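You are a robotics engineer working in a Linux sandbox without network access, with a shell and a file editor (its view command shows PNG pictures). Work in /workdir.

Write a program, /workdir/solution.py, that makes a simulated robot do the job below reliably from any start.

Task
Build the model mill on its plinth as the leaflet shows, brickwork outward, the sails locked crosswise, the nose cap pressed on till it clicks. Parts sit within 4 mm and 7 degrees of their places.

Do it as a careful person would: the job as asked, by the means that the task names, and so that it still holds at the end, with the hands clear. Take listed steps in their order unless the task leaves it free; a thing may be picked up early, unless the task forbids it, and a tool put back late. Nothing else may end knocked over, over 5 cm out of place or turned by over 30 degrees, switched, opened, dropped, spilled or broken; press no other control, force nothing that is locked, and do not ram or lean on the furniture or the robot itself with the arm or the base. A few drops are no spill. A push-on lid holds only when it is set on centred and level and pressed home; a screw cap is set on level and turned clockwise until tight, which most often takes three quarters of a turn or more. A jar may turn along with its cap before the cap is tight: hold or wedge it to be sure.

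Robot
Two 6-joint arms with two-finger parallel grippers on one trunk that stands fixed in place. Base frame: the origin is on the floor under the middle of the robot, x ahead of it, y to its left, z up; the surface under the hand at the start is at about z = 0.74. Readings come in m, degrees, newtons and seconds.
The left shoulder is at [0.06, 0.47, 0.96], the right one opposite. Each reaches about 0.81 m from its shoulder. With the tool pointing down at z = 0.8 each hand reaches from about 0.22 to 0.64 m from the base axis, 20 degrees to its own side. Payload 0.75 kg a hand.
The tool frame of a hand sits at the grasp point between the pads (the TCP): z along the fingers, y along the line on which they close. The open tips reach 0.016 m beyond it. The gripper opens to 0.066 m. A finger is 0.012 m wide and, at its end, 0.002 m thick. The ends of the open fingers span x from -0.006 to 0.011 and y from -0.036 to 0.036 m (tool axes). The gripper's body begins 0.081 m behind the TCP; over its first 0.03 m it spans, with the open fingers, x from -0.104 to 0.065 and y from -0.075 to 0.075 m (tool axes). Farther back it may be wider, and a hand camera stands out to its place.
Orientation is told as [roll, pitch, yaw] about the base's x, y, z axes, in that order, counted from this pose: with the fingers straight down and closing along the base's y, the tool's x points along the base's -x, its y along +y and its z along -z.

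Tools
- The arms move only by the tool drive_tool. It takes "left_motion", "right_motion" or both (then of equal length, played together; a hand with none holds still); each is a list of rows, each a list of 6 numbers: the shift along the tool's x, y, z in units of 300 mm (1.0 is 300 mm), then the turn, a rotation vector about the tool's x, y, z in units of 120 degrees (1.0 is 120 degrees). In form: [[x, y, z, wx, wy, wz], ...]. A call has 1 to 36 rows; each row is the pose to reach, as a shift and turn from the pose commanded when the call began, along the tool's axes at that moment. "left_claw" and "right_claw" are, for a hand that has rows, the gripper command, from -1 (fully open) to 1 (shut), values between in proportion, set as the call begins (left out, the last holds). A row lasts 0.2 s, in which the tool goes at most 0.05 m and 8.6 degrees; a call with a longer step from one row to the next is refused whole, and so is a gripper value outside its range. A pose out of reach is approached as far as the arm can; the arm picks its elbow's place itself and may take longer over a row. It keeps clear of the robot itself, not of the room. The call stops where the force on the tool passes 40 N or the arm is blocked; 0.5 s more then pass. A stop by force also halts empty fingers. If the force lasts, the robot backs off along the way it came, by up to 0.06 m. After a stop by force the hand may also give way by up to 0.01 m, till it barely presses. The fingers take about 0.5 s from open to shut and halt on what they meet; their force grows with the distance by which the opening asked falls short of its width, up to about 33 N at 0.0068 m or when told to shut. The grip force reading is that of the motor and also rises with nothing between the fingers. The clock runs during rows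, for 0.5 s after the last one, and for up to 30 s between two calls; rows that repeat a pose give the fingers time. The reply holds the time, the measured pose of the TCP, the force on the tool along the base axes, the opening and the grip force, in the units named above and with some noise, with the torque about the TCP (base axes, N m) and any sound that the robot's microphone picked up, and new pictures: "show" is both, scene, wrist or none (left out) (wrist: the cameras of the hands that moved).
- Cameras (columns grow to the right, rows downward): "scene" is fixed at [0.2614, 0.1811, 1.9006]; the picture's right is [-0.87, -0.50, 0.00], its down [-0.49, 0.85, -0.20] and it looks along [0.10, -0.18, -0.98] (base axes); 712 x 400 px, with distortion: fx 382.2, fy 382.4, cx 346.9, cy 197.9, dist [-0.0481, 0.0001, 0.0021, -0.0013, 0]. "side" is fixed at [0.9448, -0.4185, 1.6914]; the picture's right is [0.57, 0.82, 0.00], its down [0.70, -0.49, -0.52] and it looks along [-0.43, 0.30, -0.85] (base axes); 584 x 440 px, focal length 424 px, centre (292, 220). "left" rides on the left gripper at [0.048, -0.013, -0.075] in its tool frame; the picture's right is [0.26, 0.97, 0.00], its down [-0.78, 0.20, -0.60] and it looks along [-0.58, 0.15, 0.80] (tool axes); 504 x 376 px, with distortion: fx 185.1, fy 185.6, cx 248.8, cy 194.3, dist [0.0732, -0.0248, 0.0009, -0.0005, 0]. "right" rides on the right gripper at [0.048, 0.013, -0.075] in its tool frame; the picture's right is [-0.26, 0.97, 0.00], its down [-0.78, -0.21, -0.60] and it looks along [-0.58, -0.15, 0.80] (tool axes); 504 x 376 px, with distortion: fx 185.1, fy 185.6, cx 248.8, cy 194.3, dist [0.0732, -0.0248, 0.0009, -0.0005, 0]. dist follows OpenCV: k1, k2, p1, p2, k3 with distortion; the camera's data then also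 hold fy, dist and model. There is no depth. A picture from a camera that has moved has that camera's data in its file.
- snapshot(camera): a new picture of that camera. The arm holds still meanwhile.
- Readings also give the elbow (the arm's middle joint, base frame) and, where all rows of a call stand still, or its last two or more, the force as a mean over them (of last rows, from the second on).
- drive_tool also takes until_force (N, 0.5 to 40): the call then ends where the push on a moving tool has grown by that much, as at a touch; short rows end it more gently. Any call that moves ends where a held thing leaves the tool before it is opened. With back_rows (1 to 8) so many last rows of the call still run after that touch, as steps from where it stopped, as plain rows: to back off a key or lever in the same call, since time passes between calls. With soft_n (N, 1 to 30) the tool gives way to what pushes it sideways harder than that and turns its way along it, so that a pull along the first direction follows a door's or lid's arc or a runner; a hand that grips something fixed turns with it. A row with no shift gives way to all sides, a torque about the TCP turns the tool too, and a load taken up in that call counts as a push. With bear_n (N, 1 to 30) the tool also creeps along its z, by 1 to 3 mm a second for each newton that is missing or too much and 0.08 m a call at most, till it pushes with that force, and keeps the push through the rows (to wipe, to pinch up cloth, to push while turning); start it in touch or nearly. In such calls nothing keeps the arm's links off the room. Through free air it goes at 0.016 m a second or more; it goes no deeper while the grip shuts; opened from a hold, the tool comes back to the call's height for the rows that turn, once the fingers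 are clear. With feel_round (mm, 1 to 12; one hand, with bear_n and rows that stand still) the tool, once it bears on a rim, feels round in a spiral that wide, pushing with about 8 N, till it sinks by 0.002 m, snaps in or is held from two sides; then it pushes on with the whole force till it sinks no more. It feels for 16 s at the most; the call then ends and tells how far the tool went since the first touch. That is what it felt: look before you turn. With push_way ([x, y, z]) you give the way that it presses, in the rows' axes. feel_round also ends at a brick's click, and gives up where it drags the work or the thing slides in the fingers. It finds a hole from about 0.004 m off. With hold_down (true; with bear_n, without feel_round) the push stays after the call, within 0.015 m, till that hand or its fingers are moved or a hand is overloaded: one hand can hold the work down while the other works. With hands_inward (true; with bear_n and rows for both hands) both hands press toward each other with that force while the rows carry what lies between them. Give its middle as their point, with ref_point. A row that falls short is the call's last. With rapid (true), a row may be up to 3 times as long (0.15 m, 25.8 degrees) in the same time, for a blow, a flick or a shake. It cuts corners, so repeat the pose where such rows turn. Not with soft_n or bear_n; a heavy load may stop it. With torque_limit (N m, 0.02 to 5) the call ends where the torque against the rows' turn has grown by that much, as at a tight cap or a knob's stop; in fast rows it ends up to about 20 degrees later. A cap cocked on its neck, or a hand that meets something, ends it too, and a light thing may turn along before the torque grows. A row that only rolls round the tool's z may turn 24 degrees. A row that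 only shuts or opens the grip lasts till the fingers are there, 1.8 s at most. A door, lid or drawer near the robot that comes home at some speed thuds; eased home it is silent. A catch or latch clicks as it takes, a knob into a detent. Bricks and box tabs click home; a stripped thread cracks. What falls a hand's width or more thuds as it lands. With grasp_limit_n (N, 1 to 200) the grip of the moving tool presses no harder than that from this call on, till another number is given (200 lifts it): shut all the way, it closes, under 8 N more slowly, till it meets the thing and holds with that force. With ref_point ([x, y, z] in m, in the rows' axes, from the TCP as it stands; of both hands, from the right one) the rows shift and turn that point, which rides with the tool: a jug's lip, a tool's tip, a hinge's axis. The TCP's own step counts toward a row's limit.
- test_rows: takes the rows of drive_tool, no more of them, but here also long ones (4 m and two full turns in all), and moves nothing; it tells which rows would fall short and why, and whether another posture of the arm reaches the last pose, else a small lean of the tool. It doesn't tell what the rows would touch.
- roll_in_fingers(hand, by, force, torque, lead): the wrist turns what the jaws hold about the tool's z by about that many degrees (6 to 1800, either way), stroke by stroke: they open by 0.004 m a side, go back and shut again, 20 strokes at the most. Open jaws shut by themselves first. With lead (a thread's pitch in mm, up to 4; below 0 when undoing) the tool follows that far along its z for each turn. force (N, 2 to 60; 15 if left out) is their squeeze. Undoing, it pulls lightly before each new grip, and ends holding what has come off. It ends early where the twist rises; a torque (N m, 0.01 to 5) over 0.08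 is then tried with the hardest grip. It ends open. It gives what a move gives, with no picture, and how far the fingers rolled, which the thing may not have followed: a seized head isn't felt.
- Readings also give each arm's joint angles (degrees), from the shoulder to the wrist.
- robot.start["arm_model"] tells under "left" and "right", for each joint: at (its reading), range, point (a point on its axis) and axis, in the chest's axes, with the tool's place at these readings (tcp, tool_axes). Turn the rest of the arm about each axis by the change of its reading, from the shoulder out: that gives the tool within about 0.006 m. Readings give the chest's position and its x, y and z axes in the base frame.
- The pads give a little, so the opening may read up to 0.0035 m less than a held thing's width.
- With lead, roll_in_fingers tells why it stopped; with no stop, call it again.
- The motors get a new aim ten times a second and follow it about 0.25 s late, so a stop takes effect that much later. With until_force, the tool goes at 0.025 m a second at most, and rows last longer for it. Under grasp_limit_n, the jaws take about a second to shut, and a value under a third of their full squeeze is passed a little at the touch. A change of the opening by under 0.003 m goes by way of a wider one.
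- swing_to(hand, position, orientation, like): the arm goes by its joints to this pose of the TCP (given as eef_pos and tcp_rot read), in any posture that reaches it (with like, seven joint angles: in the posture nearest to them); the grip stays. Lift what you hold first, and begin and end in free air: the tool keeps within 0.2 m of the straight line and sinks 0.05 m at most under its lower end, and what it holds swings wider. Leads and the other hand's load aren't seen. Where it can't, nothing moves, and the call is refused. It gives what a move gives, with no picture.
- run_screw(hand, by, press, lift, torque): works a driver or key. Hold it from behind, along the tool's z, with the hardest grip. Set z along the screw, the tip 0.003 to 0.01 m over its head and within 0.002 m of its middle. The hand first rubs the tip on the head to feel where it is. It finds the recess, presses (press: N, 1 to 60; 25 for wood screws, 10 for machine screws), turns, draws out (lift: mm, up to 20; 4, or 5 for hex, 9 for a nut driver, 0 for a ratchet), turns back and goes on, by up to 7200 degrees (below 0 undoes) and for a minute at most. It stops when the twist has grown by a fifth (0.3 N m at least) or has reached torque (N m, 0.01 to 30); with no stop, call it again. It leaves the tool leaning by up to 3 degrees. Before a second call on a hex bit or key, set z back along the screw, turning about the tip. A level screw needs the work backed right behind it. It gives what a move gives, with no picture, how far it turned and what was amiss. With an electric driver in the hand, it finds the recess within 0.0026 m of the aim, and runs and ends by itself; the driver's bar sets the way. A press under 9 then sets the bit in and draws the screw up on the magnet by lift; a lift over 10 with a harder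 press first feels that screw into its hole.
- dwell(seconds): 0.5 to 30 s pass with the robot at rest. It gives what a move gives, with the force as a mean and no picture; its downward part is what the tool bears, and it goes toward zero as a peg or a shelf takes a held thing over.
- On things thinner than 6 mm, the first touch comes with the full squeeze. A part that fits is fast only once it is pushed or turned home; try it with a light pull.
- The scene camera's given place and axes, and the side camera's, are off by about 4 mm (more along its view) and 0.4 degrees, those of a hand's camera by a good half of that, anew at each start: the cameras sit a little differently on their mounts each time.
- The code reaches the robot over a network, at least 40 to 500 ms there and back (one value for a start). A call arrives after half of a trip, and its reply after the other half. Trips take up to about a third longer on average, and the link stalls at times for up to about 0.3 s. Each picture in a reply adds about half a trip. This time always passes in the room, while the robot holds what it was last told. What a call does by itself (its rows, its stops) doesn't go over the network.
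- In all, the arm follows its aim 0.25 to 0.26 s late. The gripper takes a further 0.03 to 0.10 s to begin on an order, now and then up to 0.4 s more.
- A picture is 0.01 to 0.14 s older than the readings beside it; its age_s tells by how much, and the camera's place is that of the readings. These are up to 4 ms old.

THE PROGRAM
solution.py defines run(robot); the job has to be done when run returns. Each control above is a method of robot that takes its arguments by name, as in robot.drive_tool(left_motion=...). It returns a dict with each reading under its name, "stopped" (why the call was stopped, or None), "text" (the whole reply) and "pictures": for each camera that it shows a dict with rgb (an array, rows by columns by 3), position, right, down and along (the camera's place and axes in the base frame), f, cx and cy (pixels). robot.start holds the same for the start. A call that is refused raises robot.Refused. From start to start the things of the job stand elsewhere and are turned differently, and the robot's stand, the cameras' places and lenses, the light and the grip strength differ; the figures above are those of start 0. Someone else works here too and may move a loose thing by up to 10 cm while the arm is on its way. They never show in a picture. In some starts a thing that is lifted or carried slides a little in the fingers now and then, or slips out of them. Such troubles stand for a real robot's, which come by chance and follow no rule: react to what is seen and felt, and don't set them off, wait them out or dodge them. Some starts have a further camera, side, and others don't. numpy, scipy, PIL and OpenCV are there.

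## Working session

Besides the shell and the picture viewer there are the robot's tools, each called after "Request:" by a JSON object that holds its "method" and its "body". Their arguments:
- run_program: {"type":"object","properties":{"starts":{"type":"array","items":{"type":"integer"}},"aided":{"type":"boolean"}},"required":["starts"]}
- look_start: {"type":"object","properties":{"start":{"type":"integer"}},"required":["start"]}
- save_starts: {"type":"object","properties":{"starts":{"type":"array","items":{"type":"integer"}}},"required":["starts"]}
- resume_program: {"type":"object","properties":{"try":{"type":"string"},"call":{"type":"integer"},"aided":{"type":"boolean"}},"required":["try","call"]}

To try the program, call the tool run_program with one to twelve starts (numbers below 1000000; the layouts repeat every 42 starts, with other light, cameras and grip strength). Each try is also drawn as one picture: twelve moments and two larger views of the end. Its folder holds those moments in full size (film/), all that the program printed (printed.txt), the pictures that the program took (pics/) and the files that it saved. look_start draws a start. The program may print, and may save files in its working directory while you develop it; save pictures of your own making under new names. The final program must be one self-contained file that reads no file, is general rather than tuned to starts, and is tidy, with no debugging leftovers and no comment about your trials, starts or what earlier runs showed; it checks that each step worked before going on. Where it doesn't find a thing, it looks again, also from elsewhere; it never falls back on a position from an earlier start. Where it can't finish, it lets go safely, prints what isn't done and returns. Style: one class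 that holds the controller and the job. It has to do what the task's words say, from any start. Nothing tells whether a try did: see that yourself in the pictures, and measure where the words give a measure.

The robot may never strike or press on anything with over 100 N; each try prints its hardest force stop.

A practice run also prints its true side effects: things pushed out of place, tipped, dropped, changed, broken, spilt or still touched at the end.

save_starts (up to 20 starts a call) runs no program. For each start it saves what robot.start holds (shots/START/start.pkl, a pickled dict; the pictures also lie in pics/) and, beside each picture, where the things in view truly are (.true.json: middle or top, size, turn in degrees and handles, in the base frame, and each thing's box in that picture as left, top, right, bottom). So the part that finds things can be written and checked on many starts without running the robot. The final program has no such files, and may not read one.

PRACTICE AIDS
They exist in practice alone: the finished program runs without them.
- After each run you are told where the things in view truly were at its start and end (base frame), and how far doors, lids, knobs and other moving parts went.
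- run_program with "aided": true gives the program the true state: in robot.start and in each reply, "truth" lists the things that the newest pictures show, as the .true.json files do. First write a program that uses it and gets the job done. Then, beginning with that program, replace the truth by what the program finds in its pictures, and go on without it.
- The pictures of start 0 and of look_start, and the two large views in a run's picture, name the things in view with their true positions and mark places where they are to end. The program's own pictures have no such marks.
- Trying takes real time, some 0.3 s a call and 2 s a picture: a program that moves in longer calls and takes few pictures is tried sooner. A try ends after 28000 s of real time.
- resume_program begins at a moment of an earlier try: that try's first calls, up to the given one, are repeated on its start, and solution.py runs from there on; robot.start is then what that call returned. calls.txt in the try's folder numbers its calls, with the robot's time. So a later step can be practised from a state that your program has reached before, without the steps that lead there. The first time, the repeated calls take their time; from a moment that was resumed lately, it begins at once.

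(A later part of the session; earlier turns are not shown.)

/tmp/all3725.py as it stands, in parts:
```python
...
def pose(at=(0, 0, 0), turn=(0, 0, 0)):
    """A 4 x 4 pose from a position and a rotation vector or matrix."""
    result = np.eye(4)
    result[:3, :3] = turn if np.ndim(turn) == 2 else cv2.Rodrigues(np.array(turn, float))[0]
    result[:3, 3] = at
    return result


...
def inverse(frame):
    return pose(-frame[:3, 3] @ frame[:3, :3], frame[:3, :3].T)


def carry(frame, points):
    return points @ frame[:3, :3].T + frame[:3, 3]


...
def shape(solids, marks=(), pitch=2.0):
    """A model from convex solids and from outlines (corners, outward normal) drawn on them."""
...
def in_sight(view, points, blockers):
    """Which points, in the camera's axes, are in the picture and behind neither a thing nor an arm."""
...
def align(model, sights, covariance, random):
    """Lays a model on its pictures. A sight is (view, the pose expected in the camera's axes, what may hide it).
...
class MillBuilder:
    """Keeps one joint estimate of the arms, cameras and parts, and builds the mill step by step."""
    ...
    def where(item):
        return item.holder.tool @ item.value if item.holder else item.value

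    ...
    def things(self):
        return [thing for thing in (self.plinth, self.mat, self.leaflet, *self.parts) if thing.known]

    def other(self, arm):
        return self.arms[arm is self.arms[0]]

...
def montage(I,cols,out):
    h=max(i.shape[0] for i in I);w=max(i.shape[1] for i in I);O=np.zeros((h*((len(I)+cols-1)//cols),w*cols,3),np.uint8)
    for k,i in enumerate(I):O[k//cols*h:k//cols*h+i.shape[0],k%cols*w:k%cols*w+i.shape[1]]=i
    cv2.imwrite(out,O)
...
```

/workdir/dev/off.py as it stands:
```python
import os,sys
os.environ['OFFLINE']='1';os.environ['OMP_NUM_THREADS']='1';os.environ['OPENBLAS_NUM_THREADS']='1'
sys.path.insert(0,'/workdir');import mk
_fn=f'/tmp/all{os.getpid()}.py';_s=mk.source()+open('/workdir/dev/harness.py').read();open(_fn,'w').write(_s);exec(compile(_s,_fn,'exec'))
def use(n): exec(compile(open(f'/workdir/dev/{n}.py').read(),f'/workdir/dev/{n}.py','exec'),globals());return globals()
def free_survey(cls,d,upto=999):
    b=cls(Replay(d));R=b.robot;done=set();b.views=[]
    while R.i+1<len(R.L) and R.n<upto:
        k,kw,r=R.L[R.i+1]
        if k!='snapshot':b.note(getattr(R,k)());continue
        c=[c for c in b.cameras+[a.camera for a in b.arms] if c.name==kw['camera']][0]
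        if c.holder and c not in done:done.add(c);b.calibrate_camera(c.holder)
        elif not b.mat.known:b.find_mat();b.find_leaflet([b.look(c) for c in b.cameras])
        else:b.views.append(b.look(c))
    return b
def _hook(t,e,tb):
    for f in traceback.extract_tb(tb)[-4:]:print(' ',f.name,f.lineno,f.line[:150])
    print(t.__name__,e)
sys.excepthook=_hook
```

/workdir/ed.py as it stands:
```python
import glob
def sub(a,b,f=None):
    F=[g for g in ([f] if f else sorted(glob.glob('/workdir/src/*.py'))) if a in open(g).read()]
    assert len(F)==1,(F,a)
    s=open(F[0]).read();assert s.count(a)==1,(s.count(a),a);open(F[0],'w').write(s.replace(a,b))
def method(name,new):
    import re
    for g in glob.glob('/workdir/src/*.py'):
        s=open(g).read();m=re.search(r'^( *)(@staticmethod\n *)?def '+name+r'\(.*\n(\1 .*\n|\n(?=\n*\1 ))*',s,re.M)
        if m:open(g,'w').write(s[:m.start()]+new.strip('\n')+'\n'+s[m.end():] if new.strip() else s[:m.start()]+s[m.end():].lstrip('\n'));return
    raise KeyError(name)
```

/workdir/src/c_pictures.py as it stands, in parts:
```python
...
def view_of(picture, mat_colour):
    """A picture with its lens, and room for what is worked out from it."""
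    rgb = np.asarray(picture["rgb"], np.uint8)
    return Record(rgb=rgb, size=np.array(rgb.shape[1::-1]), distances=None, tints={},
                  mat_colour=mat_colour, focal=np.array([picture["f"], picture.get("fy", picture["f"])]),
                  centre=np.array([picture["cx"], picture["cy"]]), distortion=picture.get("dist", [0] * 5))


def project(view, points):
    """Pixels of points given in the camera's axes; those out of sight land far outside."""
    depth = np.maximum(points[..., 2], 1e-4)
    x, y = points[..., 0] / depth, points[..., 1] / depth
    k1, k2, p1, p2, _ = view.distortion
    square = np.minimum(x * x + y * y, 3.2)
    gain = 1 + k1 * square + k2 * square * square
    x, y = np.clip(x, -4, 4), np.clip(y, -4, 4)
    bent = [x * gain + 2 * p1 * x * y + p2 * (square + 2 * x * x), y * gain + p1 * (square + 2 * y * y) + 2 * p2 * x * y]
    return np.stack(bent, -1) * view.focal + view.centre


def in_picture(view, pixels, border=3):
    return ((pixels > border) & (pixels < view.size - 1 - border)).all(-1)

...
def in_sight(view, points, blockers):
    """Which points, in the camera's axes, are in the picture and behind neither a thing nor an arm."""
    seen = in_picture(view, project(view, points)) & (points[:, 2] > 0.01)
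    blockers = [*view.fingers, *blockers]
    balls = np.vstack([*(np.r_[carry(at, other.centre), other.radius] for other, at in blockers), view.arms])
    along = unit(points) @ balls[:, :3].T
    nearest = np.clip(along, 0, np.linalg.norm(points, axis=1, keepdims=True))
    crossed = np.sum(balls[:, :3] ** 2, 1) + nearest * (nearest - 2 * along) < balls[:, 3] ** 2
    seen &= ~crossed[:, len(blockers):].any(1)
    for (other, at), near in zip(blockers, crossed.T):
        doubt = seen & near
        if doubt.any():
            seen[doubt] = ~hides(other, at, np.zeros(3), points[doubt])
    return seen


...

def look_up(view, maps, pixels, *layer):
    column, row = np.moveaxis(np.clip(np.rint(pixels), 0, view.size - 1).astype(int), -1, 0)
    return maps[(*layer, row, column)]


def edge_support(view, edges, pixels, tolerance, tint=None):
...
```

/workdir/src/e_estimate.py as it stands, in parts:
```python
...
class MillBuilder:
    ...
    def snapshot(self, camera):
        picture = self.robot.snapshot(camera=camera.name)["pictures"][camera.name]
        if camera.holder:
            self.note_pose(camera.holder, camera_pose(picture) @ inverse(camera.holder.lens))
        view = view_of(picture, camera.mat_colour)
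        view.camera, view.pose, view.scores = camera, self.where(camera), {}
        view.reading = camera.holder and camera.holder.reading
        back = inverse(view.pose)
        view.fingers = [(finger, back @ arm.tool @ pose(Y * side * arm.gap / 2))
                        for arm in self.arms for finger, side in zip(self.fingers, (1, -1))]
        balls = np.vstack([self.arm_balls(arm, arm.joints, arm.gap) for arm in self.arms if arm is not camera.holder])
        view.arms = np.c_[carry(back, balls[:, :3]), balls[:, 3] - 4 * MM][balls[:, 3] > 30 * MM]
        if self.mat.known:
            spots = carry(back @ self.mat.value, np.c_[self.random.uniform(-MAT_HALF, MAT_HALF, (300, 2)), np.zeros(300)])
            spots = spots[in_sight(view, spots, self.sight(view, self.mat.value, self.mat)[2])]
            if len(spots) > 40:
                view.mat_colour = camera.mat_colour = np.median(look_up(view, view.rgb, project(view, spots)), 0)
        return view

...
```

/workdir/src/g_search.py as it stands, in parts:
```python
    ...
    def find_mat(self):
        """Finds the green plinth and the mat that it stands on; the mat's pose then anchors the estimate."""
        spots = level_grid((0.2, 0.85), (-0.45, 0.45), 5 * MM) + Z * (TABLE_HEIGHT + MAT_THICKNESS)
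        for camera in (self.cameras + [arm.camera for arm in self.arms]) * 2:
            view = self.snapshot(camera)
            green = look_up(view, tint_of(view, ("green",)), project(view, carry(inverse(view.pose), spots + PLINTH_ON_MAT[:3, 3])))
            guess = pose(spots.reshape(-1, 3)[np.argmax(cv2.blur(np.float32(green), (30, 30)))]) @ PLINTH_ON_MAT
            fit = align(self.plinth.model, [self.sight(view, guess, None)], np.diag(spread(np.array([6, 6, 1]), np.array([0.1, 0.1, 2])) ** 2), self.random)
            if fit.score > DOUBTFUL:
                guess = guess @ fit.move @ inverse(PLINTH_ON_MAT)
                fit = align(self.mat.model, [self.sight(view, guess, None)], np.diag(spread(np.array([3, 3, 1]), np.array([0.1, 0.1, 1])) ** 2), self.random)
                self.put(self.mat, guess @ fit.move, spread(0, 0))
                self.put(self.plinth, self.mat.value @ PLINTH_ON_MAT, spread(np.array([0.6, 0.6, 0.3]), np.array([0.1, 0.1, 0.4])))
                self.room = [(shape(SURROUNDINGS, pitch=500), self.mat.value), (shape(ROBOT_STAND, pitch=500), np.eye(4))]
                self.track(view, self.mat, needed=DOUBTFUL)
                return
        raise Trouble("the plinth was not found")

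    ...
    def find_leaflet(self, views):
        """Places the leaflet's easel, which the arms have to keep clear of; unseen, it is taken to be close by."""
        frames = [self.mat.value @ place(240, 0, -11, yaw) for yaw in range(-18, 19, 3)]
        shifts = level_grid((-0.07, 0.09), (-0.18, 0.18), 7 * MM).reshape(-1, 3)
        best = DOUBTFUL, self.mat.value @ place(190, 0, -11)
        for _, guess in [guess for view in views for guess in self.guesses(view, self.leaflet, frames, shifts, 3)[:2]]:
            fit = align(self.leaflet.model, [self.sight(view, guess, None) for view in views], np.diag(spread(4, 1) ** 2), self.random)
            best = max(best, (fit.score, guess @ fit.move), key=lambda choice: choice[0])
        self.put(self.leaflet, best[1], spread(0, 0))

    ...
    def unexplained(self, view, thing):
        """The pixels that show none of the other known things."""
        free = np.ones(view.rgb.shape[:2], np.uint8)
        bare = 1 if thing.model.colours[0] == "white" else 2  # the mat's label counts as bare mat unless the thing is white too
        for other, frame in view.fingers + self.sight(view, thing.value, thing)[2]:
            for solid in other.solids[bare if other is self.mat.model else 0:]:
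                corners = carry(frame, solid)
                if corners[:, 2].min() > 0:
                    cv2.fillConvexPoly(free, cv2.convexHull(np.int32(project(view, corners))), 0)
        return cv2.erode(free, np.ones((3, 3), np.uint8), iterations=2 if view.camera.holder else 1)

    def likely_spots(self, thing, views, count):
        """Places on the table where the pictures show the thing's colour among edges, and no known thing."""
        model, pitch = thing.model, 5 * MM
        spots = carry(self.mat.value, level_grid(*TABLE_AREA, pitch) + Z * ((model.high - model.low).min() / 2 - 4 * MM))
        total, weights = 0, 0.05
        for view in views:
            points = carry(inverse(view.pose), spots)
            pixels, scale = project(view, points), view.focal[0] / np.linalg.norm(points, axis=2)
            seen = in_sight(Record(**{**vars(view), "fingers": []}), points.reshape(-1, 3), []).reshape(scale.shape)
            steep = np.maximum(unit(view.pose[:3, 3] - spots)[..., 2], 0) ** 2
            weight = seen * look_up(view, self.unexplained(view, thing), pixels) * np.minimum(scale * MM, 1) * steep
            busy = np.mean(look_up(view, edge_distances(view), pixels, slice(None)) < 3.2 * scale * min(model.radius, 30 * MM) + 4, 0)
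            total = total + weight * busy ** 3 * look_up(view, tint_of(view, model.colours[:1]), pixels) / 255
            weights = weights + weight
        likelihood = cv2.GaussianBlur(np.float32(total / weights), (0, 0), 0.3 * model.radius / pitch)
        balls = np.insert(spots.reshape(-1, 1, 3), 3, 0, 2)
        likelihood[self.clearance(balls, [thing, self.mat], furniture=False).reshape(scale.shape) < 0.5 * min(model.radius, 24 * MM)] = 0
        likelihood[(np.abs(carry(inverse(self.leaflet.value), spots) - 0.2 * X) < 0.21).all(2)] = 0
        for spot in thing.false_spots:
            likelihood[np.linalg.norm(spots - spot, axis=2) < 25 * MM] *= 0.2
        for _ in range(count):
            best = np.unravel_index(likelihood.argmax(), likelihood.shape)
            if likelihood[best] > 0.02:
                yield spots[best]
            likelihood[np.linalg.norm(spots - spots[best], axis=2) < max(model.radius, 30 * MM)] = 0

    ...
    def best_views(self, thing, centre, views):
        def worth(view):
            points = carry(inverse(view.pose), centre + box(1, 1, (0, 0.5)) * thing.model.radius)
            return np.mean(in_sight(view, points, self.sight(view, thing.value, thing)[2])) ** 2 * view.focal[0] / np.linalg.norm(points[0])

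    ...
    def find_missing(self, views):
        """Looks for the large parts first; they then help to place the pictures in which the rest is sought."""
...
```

```bash
cd /workdir && python3 - <<'E'
from ed import *
method('project','''
def project(view, points):
    """Pixels of points given in the camera's axes; those out of sight land far outside."""
    x, y = points[..., 0], points[..., 1]
    depth = np.maximum(points[..., 2], 0.2 * np.sqrt(x * x + y * y) + 1e-9)
    x, y = x / depth, y / depth
    k1, k2, p1, p2, _ = view.distortion
    square = np.minimum(x * x + y * y, 3.2)
    gain = 1 + square * (k1 + k2 * square) + 2 * (p1 * y + p2 * x)
    pixels = np.empty(points.shape[:-1] + (2,), points.dtype)
    pixels[..., 0] = (x * gain + p2 * square) * view.focal[0] + view.centre[0]
    pixels[..., 1] = (y * gain + p1 * square) * view.focal[1] + view.centre[1]
    return pixels
''')
sub('focal=np.array([picture["f"], picture.get("fy", picture["f"])]),','focal=(picture["f"], picture.get("fy", picture["f"])),')
sub('centre=np.array([picture["cx"], picture["cy"]]),','centre=(picture["cx"], picture["cy"]),')
method('look_up','''
def look_up(view, maps, pixels, *layer):
    column, row = (np.minimum(np.maximum(pixels[..., k] + 0.5, 0), view.rgb.shape[1 - k] - 1).astype(np.int32) for k in (0, 1))
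    return maps[(*layer, row, column)]
''')
sub("balls = np.vstack([*(np.r_[carry(at, other.centre), other.radius] for other, at in blockers), view.arms])","balls = np.array([*((*carry(at, other.centre), other.radius) for other, at in blockers), *view.arms])")
method('sight','''
    def blockers(self, view, but):
        back = inverse(view.pose)
        return [(thing.model, back @ self.where(thing)) for thing in self.things() if thing is not but]

    def sight(self, view, frame, thing):
        """The view, the pose in its camera's axes, and the things that may stand in the way."""
        frame, blockers = inverse(view.pose) @ frame, self.blockers(view, thing)
        centre = carry(frame, thing.model.centre)
        others = np.array([carry(at, other.centre) for other, at in blockers]).reshape(-1, 3)
        aside = np.linalg.norm(others - np.outer(np.clip(others @ centre / (centre @ centre), 0, 1), centre), axis=1)
        return view, frame, [pair for pair, gap in zip(blockers, aside) if gap < pair[0].radius + 1.3 * thing.model.radius]
''')
sub("self.sight(view, self.mat.value, self.mat)[2]","self.blockers(view, self.mat)")
sub("view.fingers + self.sight(view, thing.value, thing)[2]","view.fingers + self.blockers(view, thing)")
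sub("in_sight(view, points, self.sight(view, thing.value, thing)[2])","in_sight(view, points, self.sight(view, pose(centre), thing)[2])")
sub("align(self.plinth.model, [self.sight(view, guess, None)]","align(self.plinth.model, [self.sight(view, guess, self.plinth)]")
sub("align(self.mat.model, [self.sight(view, guess, None)]","align(self.mat.model, [self.sight(view, guess, self.mat)]")
sub("[self.sight(view, guess, None) for","[self.sight(view, guess, self.leaflet) for")
sub("        for _ in range(count):\n            best = np.unravel","        self.likelihood = likelihood.copy()  # DEV\n        for _ in range(count):\n            best = np.unravel")
E
cat > tmp/p.py <<'E'
import sys;sys.path.insert(0,'/workdir/dev')
import off
from off import *
Dev=use('exp_survey')['Dev'];off.log=lambda *a:0
I=[]
class D(Dev):
    def identify(s,t,spot,V):
        r=super().identify(t,spot,V)
        if t.name=='doorstep':print((carry(inverse(s.mat.value),spot)*1e3).round(),round(r[0],2),end='; ');s.L=s.likelihood
        return r
for d in(0,10):
    b=free_survey(D,f'runs/015_start{d}');t=time.time();MillBuilder.find_missing(b,b.views);print(time.time()-t,b.L.max());I.append(cv2.resize(cv2.cvtColor(np.uint8(np.clip(b.L[::-1,::-1]*600,0,255)),8),None,fx=3,fy=3))
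montage(I,2,'tmp/a.png')
E
python3 tmp/p.py
```

```text
[ 170. -420.    8.] 0.39; [  90. -430.    8.] 0.19; [ 180. -230.    8.] 0.31; [ 175. -325.    8.] 0.4; [-210.  -10.    8.] 0.33; 26.833558797836304 0.77047676
[-210. -160.    9.] 0.27; [-190.  430.    9.] 0.49; [ 155. -430.    8.] 0.06; [ 250. -260.    8.] 0.51; [  90. -430.    8.] 0.22; 29.328747987747192 0.7870484
```

View /workdir/tmp/a.png

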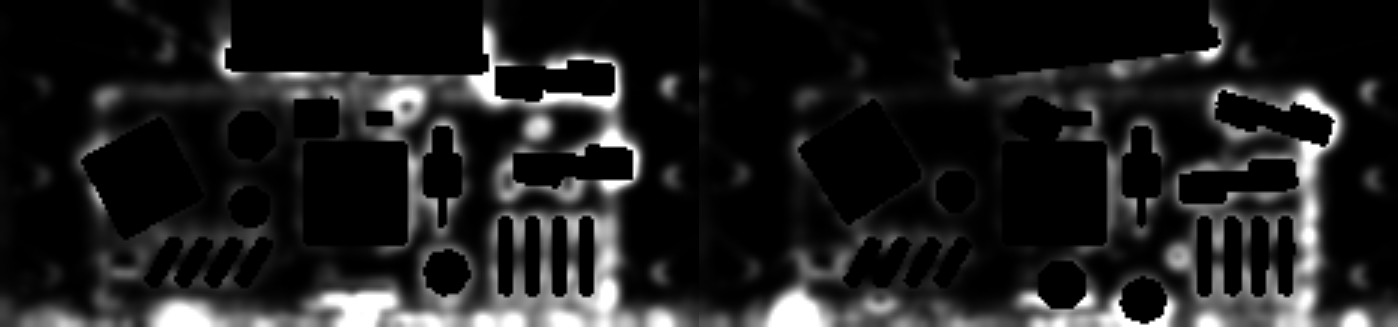

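```bash
cd /workdir; ls; wc -l src/*
```

```text
dev
ed.py
mk.py
pics
runs
shots
solution.py
src
start0
tmp
  274 src/a_geometry.py
  179 src/b_models.py
  217 src/c_pictures.py
  117 src/d_arm.py
  236 src/e_estimate.py
  180 src/f_motion.py
  187 src/g_search.py
    4 src/z_end.py
 1394 total
```

```bash
cd /workdir; cat src/a_geometry.py src/b_models.py
```

```text
"""Builds the model mill with two arms, guided by matching models of the parts to the pictures."""
import heapq
import itertools

import cv2
import numpy as np
from scipy.spatial import ConvexHull
from scipy.spatial.transform import Rotation

MM = 0.001
DEG = np.pi / 180
X, Y, Z = np.eye(3)


class Record:
    """A bundle of named values."""

    def __init__(self, **values):
        vars(self).update(values)


# ---------------------------------------------------------------- poses

def rotation(vector):
    return Rotation.from_rotvec(vector).as_matrix()


def pose(at=(0, 0, 0), turn=(0, 0, 0)):
    """A 4 x 4 pose from a position and a rotation vector or matrix."""
    result = np.eye(4)
    result[:3, :3] = turn if np.ndim(turn) == 2 else cv2.Rodrigues(np.array(turn, float))[0]
    result[:3, 3] = at
    return result


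def place(x=0, y=0, z=0, yaw=0):
    """A pose from millimetres and degrees."""
    return pose(np.array([x, y, z]) * MM, Z * yaw * DEG)


def inverse(frame):
    return pose(-frame[:3, 3] @ frame[:3, :3], frame[:3, :3].T)


def carry(frame, points):
    return points @ frame[:3, :3].T + frame[:3, 3]


def carry_each(frames, points):
    return points @ np.swapaxes(frames[..., :3, :3], -1, -2) + frames[..., None, :3, 3]


def shifted(frames, by):
    frames = frames.copy()
    frames[..., :3, 3] += by
    return frames


def nudged(frame, twist):
    """The frame after a small shift and turn in its own axes."""
    return frame @ pose(twist[:3], twist[3:])


def twist_between(start, end):
    step = inverse(start) @ end
    return np.r_[step[:3, 3], Rotation.from_matrix(step[:3, :3]).as_rotvec()]


def apart(first, second):
    """Distance and angle between two poses."""
    twist = twist_between(first, second)
    return np.linalg.norm(twist[:3]), np.linalg.norm(twist[3:])


def adjoint(frame):
    """Maps a twist in the frame's axes to one in its parent's."""
    x, y, z = frame[:3, 3]
    result = np.zeros((6, 6))
    result[:3, :3] = result[3:, 3:] = frame[:3, :3]
    result[:3, 3:] = np.array([[0, -z, y], [z, 0, -x], [-y, x, 0]]) @ frame[:3, :3]
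    return result


def unit(vectors):
    return vectors / np.maximum(np.linalg.norm(vectors, axis=-1, keepdims=True), 1e-12)


def turn_onto(start, end):
    """The least rotation that takes one direction onto another."""
    axis = np.cross(start, end)
    if np.linalg.norm(axis) < 1e-9:
        return np.eye(3) if start @ end > 0 else rotation(unit(np.cross(start, [0.001, 1, 0.002])) * np.pi)
    return rotation(unit(axis) * np.arctan2(np.linalg.norm(axis), start @ end))


def frames_of(at, y, z):
    """Poses at the given places with the given z axes, and y axes as near to the given ones as can be."""
    at, y, z = np.broadcast_arrays(at, y, unit(z))
    x = unit(np.cross(y, z))
    frames = np.zeros(at.shape[:-1] + (4, 4))
    frames[..., :3, :] = np.stack([x, np.cross(z, x), z, at], -1)
    frames[..., 3, 3] = 1
    return frames


def level_grid(xs, ys, pitch):
    x, y = np.meshgrid(*(np.arange(low, high + pitch / 2, pitch) for low, high in (xs, ys)), indexing="ij")
    return np.stack([x, y, 0 * x], -1)


def spread(shift_mm, turn_deg):
    """Standard deviations of a twist; each argument is one number or three."""
    return np.r_[np.ones(3) * shift_mm * MM, np.ones(3) * turn_deg * DEG]


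# ---------------------------------------------------------------- shapes (given in millimetres)

SHARP, ROUND, DRAWN = range(3)


def span(extent):
    return extent if np.ndim(extent) else (-extent / 2, extent / 2)


def box(x, y, z):
    """Corners of a box; each extent is a (low, high) pair or a centred length."""
    return np.array(list(itertools.product(span(x), span(y), span(z))), float)


def prism(outline, axis, extent):
    return np.vstack([np.insert(np.array(outline, float), axis, end, axis=1) for end in span(extent)])


def circle(across, z, sides=16):
    angles = (np.arange(sides) + 0.5) * 2 * np.pi / sides
    radius = across / 2 / np.cos(np.pi / sides)
    return np.c_[radius * np.cos(angles), radius * np.sin(angles), np.full(sides, z)]


def turned(*levels, sides=16):
    """Corners of a convex body of revolution from (width, height) levels."""
    return np.vstack([circle(across, z, sides) for across, z in levels])


def rectangle(first, second, axis, level):
    (a, b), (c, d) = span(first), span(second)
    return np.insert(np.array([[a, c], [b, c], [b, d], [a, d]], float), axis, level, axis=1)


def moved(points, x=0, y=0, yaw=0):
    return points @ rotation(Z * yaw * DEG).T + [x, y, 0]


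def mirrored(half):
    return list(half) + [(-a, b) for a, b in half if a]


def hull_of(corners):
    """Face planes of a convex solid, and its edges as (corner, corner, normal, normal)."""
    hull = ConvexHull(corners)
    planes = hull.equations[np.unique(hull.equations.round(5) + 0.0, axis=0, return_index=True)[1]]
    edges = []
    for face, neighbours in enumerate(hull.neighbors):
        for other in neighbours[neighbours > face]:
            first, second = hull.equations[[face, other], :3]
            if first @ second < 0.9995:
                edges.append((*np.intersect1d(hull.simplices[face], hull.simplices[other]), first, second))
    return planes, edges, hull.simplices


def depth_outside(planes, points):
    """For each point, about how far it is outside the nearest solid (negative inside)."""
    heights = points @ planes[..., :3].reshape(-1, 3).T + planes[..., 3].ravel()
    return heights.reshape(len(points), *planes.shape[:2]).max(2).min(1)


def skin_of(triangles, pitch):
    """Points that cover the triangles at about the given pitch."""
    points = []
    for a, b, c in triangles:
        count = int(max(np.linalg.norm(side) for side in (a - b, b - c, c - a)) / pitch * 1.5) + 1
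        u, v = np.nonzero(np.add.outer(np.arange(count + 1), np.arange(count + 1)) <= count)
        points.append(a + np.outer(u / count, b - a) + np.outer(v / count, c - a))
    points = np.vstack(points)
    return points[np.unique(np.round(points / pitch), axis=0, return_index=True)[1]]


def shape(solids, marks=(), pitch=2.0):
    """A model from convex solids and from outlines (corners, outward normal) drawn on them."""
    corners, planes, lines, triangles = [], [], [], []
    for solid in solids:
        faces, edges, facets = hull_of(solid * MM)
        lines += [(a + len(corners), b + len(corners), n, m, ROUND if n @ m > 0.85 else SHARP) for a, b, n, m in edges]
        planes.append(faces)
        triangles += list(solid[facets] * MM)
        corners += list(solid * MM)
    solid_corners = np.array(corners)
    for outline, normal in marks:
        ring = np.arange(len(outline)) + len(corners)
        lines += [(a, b, normal, normal, DRAWN) for a, b in zip(ring, np.roll(ring, 1))]
        corners += list(outline * MM)
    corners = np.array(corners)
    planes = np.array([np.resize(faces, (max(map(len, planes)), 4)) for faces in planes])
    start, end, first, second, kind = map(np.array, zip(*lines))
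    length = np.linalg.norm(corners[end] - corners[start], axis=1)
    counts = np.maximum(np.round(length / (pitch * MM)), 1).astype(int)
    line = np.repeat(np.arange(len(lines)), counts)
    share = np.concatenate([(np.arange(count) + 0.5) / count for count in counts])[:, None]
    start, end, first, second, kind = start[line], end[line], first[line], second[line], kind[line]
    points = corners[start] * (1 - share) + corners[end] * share
    exposed = np.ones(len(points), bool)
    for normal, other in ((first, second), (second, first)):
        inward = unit(normal * np.sum(normal * other, 1, keepdims=True) - other)
        exposed &= depth_outside(planes, points + (0.2 * normal + 0.1 * inward) * MM) > 0
    keep = exposed | (kind == DRAWN)
    low, high = solid_corners.min(0), solid_corners.max(0)
    centre = (low + high) / 2
    radius = np.linalg.norm(solid_corners - centre, axis=1).max()
    volumes = [ConvexHull(solid).volume for solid in solids]
    return Record(planes=planes, corners=solid_corners, centre=centre, radius=radius, low=low, high=high,
                  solids=[solid * MM for solid in solids], skin=skin_of(triangles, max(6 * MM, (ConvexHull(solid_corners).area / 200) ** 0.5)),
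                  bounds=np.array([[solid.min(0), solid.max(0)] for solid in solids]) * MM,
                  balance=np.average([solid.mean(0) for solid in solids], 0, volumes) * MM,
                  points=points[keep], along=unit(corners[end] - corners[start])[keep],
                  step=(length / counts)[line][keep], first=first[keep], second=second[keep], kind=kind[keep])


def gaps_to(model, frame, balls, enough):
    """Distance from each ball (x, y, z, radius) to the model; beyond `enough` it is only a lower bound."""
    points = carry(inverse(frame), balls[:, :3])
    gaps = np.linalg.norm(points - np.clip(points, model.low, model.high), axis=1) - balls[:, 3]
    near = np.nonzero(gaps < enough)[0]
    points, radii, least = points[near], balls[near, 3], np.full(len(near), enough)
    for planes, (low, high) in zip(model.planes, model.bounds) if len(near) else ():
        rough = np.linalg.norm(points - np.clip(points, low, high), axis=1)
        close = np.nonzero(rough - radii < least)[0]
        exact = (points[close] @ planes[:, :3].T + planes[:, 3]).max(1)
        exact = np.where(rough[close] > 0, np.maximum(exact, rough[close]), exact)
        least[close] = np.minimum(least[close], exact - radii[close])
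    gaps[near] = least
    return gaps


def resting_turns(model, likenesses):
    """The turns in which the model can lie still on a flat surface."""
    hull = ConvexHull(model.corners)
    ups = []
    for normal, offset in zip(hull.equations[:, :3], hull.equations[:, 3]):
        foot = model.balance - normal * (normal @ model.balance + offset)
        slope = np.linalg.norm(np.cross(hull.equations[:, :3], normal), axis=1)
        steady = (hull.equations[:, :3] @ foot + hull.equations[:, 3] < slope * MM + 1e-7).all()
        if steady and all(-normal @ like[:3, :3] @ up < np.cos(12 * DEG) for up in ups for like in likenesses):
            ups.append(-normal)
    return [turn_onto(up, Z) for up in ups]


def hides(model, frame, eye, points):
    """Which of the points the model, at that pose, hides from the eye."""
    back = inverse(frame)
    eye, points = carry(back, eye), carry(back, points)
    rays = points - eye
    with np.errstate(divide="ignore", invalid="ignore"):
        a, b = (model.low - eye) / rays, (model.high - eye) / rays
        near = np.nonzero(np.maximum(np.minimum(a, b).max(1), 0) < np.minimum(np.maximum(a, b).min(1), 1))[0]
        normals = model.planes[..., :3].reshape(-1, 3)
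        heights = (normals @ eye + model.planes[..., 3].ravel() + 0.12 * MM).astype(np.float32)
        rates = (rays[near] @ normals.T).astype(np.float32)
        times = (-heights / rates).reshape(len(near), *model.planes.shape[:2])
    entering = rates.reshape(times.shape) < 0
    hidden = np.zeros(len(points), bool)
    hidden[near] = (np.where(entering, times, 0).max(2) < np.where(entering, 1, times).min(2)).any(1)
    return hidden


# ---------------------------------------------------------------- the kit (millimetres; a part goes in along its -z)

QUARTERS = (0, 90, 180, 270)
TABLE_HEIGHT, MAT_THICKNESS = 0.740, 0.011
MAT_HALF = np.array([0.170, 0.420])
PLINTH_ON_MAT = place(10, 0, 16)
TABLE_AREA = (-0.21, 0.33), (-0.57, 0.59)
SURVEY = (-150, 70), (150, 80), (180, 270), (170, 450), (0, 460), (20, 220), (-160, 200), (-160, 330), (-160, 460)
SURROUNDINGS = [box((-220, 900), 1500, (-100, -11)), box((-1000, 900), (640, 900), (-100, 900))]
ROBOT_STAND = [box((-400, 150), 1400, (0, 850))]

# Ranges of log brightness, log red over green and log yellow over blue, relative to the mat.
COLOURS = {
    "green": ((-0.9, 0.5), (-0.65, -0.25), (0.10, 0.35)),
    "brown": ((-1.2, 0.2), (0.24, 0.45), (0.30, 0.62)),
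    "black": ((-1.8, -0.45), (-0.03, 0.12), (-0.02, 0.15)),
    "white": ((-0.25, 1.2), (0.03, 0.11), (0.07, 0.19)),
    "red": ((-1.1, 0.5), (0.55, 1.30), (0.28, 0.72)),
    "beech": ((-0.7, 0.9), (0.11, 0.23), (0.24, 0.50)),
    "blue": ((-0.9, 0.4), (-0.50, -0.10), (-0.90, -0.30)),
    "yellow": ((-0.8, 0.5), (0.12, 0.32), (0.60, 1.50)),
    "orange": ((-0.9, 0.4), (0.38, 0.70), (0.55, 1.20)),
    "brick": ((-0.7, 0.3), (0.30, 0.80), (0.30, 0.75)),
}


def spins(count):
    return np.array([place(yaw=360 * k / count) for k in range(count)])


def fixture(solids, marks=(), colours=(), pitch=4.0, patches=()):
    return Record(**vars(shape(solids, marks, pitch)), colours=colours, patches=patches)


def part(solids, marks, colours, likenesses, gates, grips, patches=()):
    """Likenesses are the turns that leave the part looking the same. Gates are the heights over its seat at which
    it has to be lined up. A grip is (point between the fingertips, line of closing, width, cost)."""
    model = fixture(solids, marks, colours, 1.5, patches)
    return Record(**vars(model), likenesses=likenesses, gates=np.array(gates) * MM, grips=grips, grasps=None,
                  rests=resting_turns(model, likenesses))


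def peg(low, high):
    return np.vstack([box(24, 24, (low, high - 3)), box(21.8, 21.8, (low + 1, high))])


def mat_model():
    holders = [moved(box(51.8, 17.8, (0, 11.8)), -105, 170 + 50 * k, -30) for k in range(4)]
    holders += [moved(box(51.8, 16, (0, 8.8)), -95, -250 - 45 * k) for k in range(4)]
    holders += [moved(box(27.8, 42, (0, 12)), 135, 65), moved(box(17.8, 33.8, (0, 11)), 135, -40)]
    holders += [moved(box(20, 31.8, (0, 12)), -105, 385)]
    holders += [moved(box(29, 7.7, (0, 11.5)), 30, y) for y in (-255, -355)]
    pins = [moved(turned((5, 0), (5, 7), sides=6), x, y) for x, y in ((120, -305), (-124, 49))]
    stops = [moved(box((75.7, 85.3), 97, (0, 8)), 10, yaw=yaw) for yaw in QUARTERS]
    label = (-161, -147), 110
    return fixture([box(339.5, 839.5, (-11, 0)), box(*label, (-1, -0.5)), *holders, *pins, *stops], [(rectangle(*label, 2, 0.3), Z)])


def leaflet_model():
    lean = rotation(-Y * 60 * DEG).T
    cells = [rectangle((low, low + 85), 404, 2, 0.3) for low in (12, 97, 182)]
    return fixture([box((0, 297), 420, (-4, 0)) @ lean], [(cell @ lean, Z @ lean) for cell in cells])


def plinth_model():
    posts = [moved(box((36.3, 43), (36.3, 43), (0, 47)), yaw=yaw) for yaw in QUARTERS]
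    marks = [(moved(rectangle((35.8, 42.2), 40.7, 2, 0), yaw=yaw), Z) for yaw in QUARTERS]
    marks += [(rectangle((-64.3, -52.6), 20.7, 2, 0), Z), (rectangle((-74.7, -64.4), 30, 2, 0.2), Z)]
    return fixture([box(149.8, 149.8, (-15.8, 0)), *posts], marks, ("green", "black"), 1.5)


def wall_model(width, heights, colours):
    grips = [((x, 0, z), Y, 6, abs(x) / 25 + abs(z - 35) / 25) for x in (0, -20, 20) for z in (35, 18)]
    patches = [(rectangle(52, (16, 42), 1, -3), -Y, ("brick",)), (rectangle(52, (16, 42), 1, 3), Y, ("beech",)),
               (rectangle(9, (21, 32), 1, -3), -Y, colours)]
    return part([box(71, 6, (0, 49.4)), box(40, 6, (-11.6, 0))], [(rectangle(width, heights, 1, -3), -Y)],
                ("beech", "brick"), spins(1), (47, 12), grips, patches)


def railing_model():
    bars = [box(108, 4, (0, 3.5)), box(108, 4, (18.7, 23)), box(40, 4, (-9, 0))]
    posts = [moved(box(5, 4, (3.5, 18.7)), 12.87 * k) for k in range(-4, 5)]
    grips = [((12.87 * k, 0, 14), Y, 4, k / 3) for k in range(4)]
    return part(bars + posts, [], ("white",), spins(2), (9,), grips)


def step_model():
    grips = [((5, 0, 7), Y, 32, 0), ((6, 0, 11), X, 16, 0.8), ((0, 0, 3.5), X, 28, 0.5), ((-6, 0, 3.5), Y, 32, 0.8)]
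    solids = [box(28, 31.8, (0, 7)), box((-2, 14), 31.8, (7, 14)), np.vstack([box(11, 20, (-9, 0)), box(8.5, 17.5, (-11, -1))])]
    return part(solids, [], ("white",), spins(1), (11,), grips)


def deck_model():
    slots = [(moved(rectangle((56.9, 61.3), 40.9, 2, 0), yaw=yaw), Z) for yaw in QUARTERS]
    solids = [box(132, 132, (-7.8, 0)), peg(0, 18.1), box(70, 70, (-15.9, -7.8))]
    return part(solids, slots, ("brown",), spins(4), (8,), [((0, 0, 7.5), Y, 24, 0)])


def storey_model(width, colour):
    window = rectangle(6.4, (13.5, 23.9), 0, 0)
    window[:, 0] = width / 2 - window[:, 2] * 3 / 37 + 0.3
    marks = [(moved(window, yaw=yaw), moved(X, yaw=yaw)) for yaw in QUARTERS]
    grips = [((0, 0, 44), Y, 24, 0), ((0, 0, 24), Y, width - 4, 1.5), ((0, 0, 24), unit(X + Y), width - 4, 1.5)]
    solids = [turned((width - 0.2, 0), (width - 6, 36.9), sides=8), peg(36.9, 55)]
    return part(solids, marks, (colour,), spins(4), (18,), grips)


def head_model():
    shaft = turned((5.9, -27.9), (5.9, -81), (4, -83))[:, [2, 0, 1]] + Z * 22
    solids = [box((-27.9, 25.9), 39.8, (0, 31.9)), box((25.9, 69.8), 11.8, (12.1, 22.9)), shaft]
    marks = [(rectangle(24.7, 10.7, 2, 31.9), Z), (rectangle((43.6, 64.2), 4.7, 2, 22.9), Z)]
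    grips = [((x, 0, 17), Y, 40, abs(x) / 30) for x in (0, -15, 14)] + [((38, 0, 17.5), Y, 12, 1.5)]
    return part(solids, marks, ("beech", "white"), spins(1), (18,), grips)


def roof_model():
    solids = [prism(mirrored([(22.9, 0), (22.9, 9.4), (14.8, 21.1), (0, 27.9)]), 0, 53.9), box(24, 10, (-11.2, 0))]
    grips = [((0, 0, 12), X, 54, 0.3), ((0, 0, 5), Y, 46, 0.3), ((14, 0, 5), Y, 46, 0.9)]
    return part(solids, [], ("blue",), spins(2), (11.5,), grips)


def fantail_model():
    blade = prism(mirrored([(12, 0), (18.4, 12), (18.4, 25.7), (7.7, 36.6)]), 1, 3.9)
    grips = [((0, 0, 24), Y, 4, 0), ((9, 0, 17), Y, 4, 0.5)]
    return part([blade, box(20, 3.9, (-10.4, 0))], [], ("yellow",), spins(2), (10.5,), grips)


def sail_model(hub_side, colour, gates):
    arm = np.vstack([box((8.4, 22.4), 15.9, 9.9), rectangle(5, 3.8, 0, 88)])
    cloth = box((27.5, 86.6), (2, 27), 2)
    solids = [arm, moved(arm, yaw=180), cloth, moved(cloth, yaw=180), box(16.8, 15.9, sorted((0, 5 * hub_side))),
              turned((15.6, 5 * hub_side), (15.6, 16.8 * hub_side))]
    marks = [(circle(6.8, 16.8 * hub_side), Z * hub_side), (circle(6.8, 0), -Z * hub_side)]
    grips = [((16, 0, 0), Y, 16, 0.2), ((0, 0, 5 * hub_side), Y, 16, 0), ((17, 0, 0), Z, 10, 1)]
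    bar, canvas = np.outer([-40, -28, -16, 16, 28, 40], X), np.outer([-70, -60, -45, 45, 60, 70], X + Y / 4)
    patches = [(points, side, paint) for points, paint in ((bar, (colour,)), (canvas, ("white", "beech"))) for side in (Z, -Z)]
    return part(solids, marks, (colour, "white", "beech", "brown"), spins(2), gates, grips, patches)


def ring_model():
    marks = [(circle(6.7, 11), Z), (circle(6.7, 0), -Z)]
    likenesses = np.vstack([spins(16), spins(16) @ pose(Z * 11 * MM, X * np.pi)])
    return part([turned((15.4, 0), (15.4, 11))], marks, ("orange",), likenesses, (55,), [((0, 0, 5.5), Y, 16, 0)])


def cap_model():
    solid = turned((17.4, 0), (17.4, 15.2), (13.2, 17), (6.3, 19))
    return part([solid], [(circle(6.5, 0), -Z)], ("red",), spins(16), (10,), [((0, 0, 8.5), Y, 18, 0)])


def kit():
    """The parts in the leaflet's order: name, model, what it sits on, its seat there, and its holders on the mat."""
    window_wall, railing = wall_model(20.4, (15, 37), ("black", "white")), railing_model()
    wall_holders = [place(-105, 170 + 50 * k, 12.4, yaw) for k in range(4) for yaw in (-30, 150)]
    railing_holders = [place(-95, -250 - 45 * k, 9.7) for k in range(4)]

    def on_shaft(x, yaw=0):
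        return pose(np.array([x, 0, 22]) * MM, -Y * 90 * DEG) @ place(yaw=yaw)

    return [
        *[(f"{side} window wall", window_wall, "plinth", place(yaw=yaw) @ place(y=-39), wall_holders)
          for side, yaw in (("back", 90), ("right", 0))],
        ("door wall", wall_model(21, (9.3, 42.2), ("blue",)), "plinth", place(-39, yaw=-90), wall_holders),
        ("left window wall", window_wall, "plinth", place(y=39, yaw=180), wall_holders),
        ("doorstep", step_model(), "plinth", place(-59), [place(-105, 385, 12, yaw) for yaw in (0, 180)]),
        ("deck", deck_model(), "plinth", place(z=57.4), []),
        *[(f"{side} railing", railing, "deck", place(yaw=yaw) @ place(y=-59.1), railing_holders)
          for side, yaw in (("back", 90), ("left", 180), ("right", 0), ("front", 270))],
        ("wide storey", storey_model(58, "black"), "deck", place(), []),
        ("medium storey", storey_model(52, "white"), "wide storey", place(z=37), []),
        ("narrow storey", storey_model(46, "red"), "medium storey", place(z=37), []),
        ("head", head_model(), "narrow storey", place(z=37), []),
        ("fantail", fantail_model(), "head", place(53.9, 0, 23), [place(135, -40, 11.5, 90)]),
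        ("roof", roof_model(), "head", place(z=32), [place(135, 65, 12.3, 90)]),
        ("ring", ring_model(), "head", on_shaft(-28), []),
        ("dark sail", sail_model(-1, "brown", (44,)), "head", on_shaft(-56, -45), []),
        ("light sail", sail_model(1, "beech", (27, 10)), "dark sail", place(yaw=90), [place(30, -305, 16.1, 90)]),
        ("nose cap", cap_model(), "head", on_shaft(-73), []),
    ]
```

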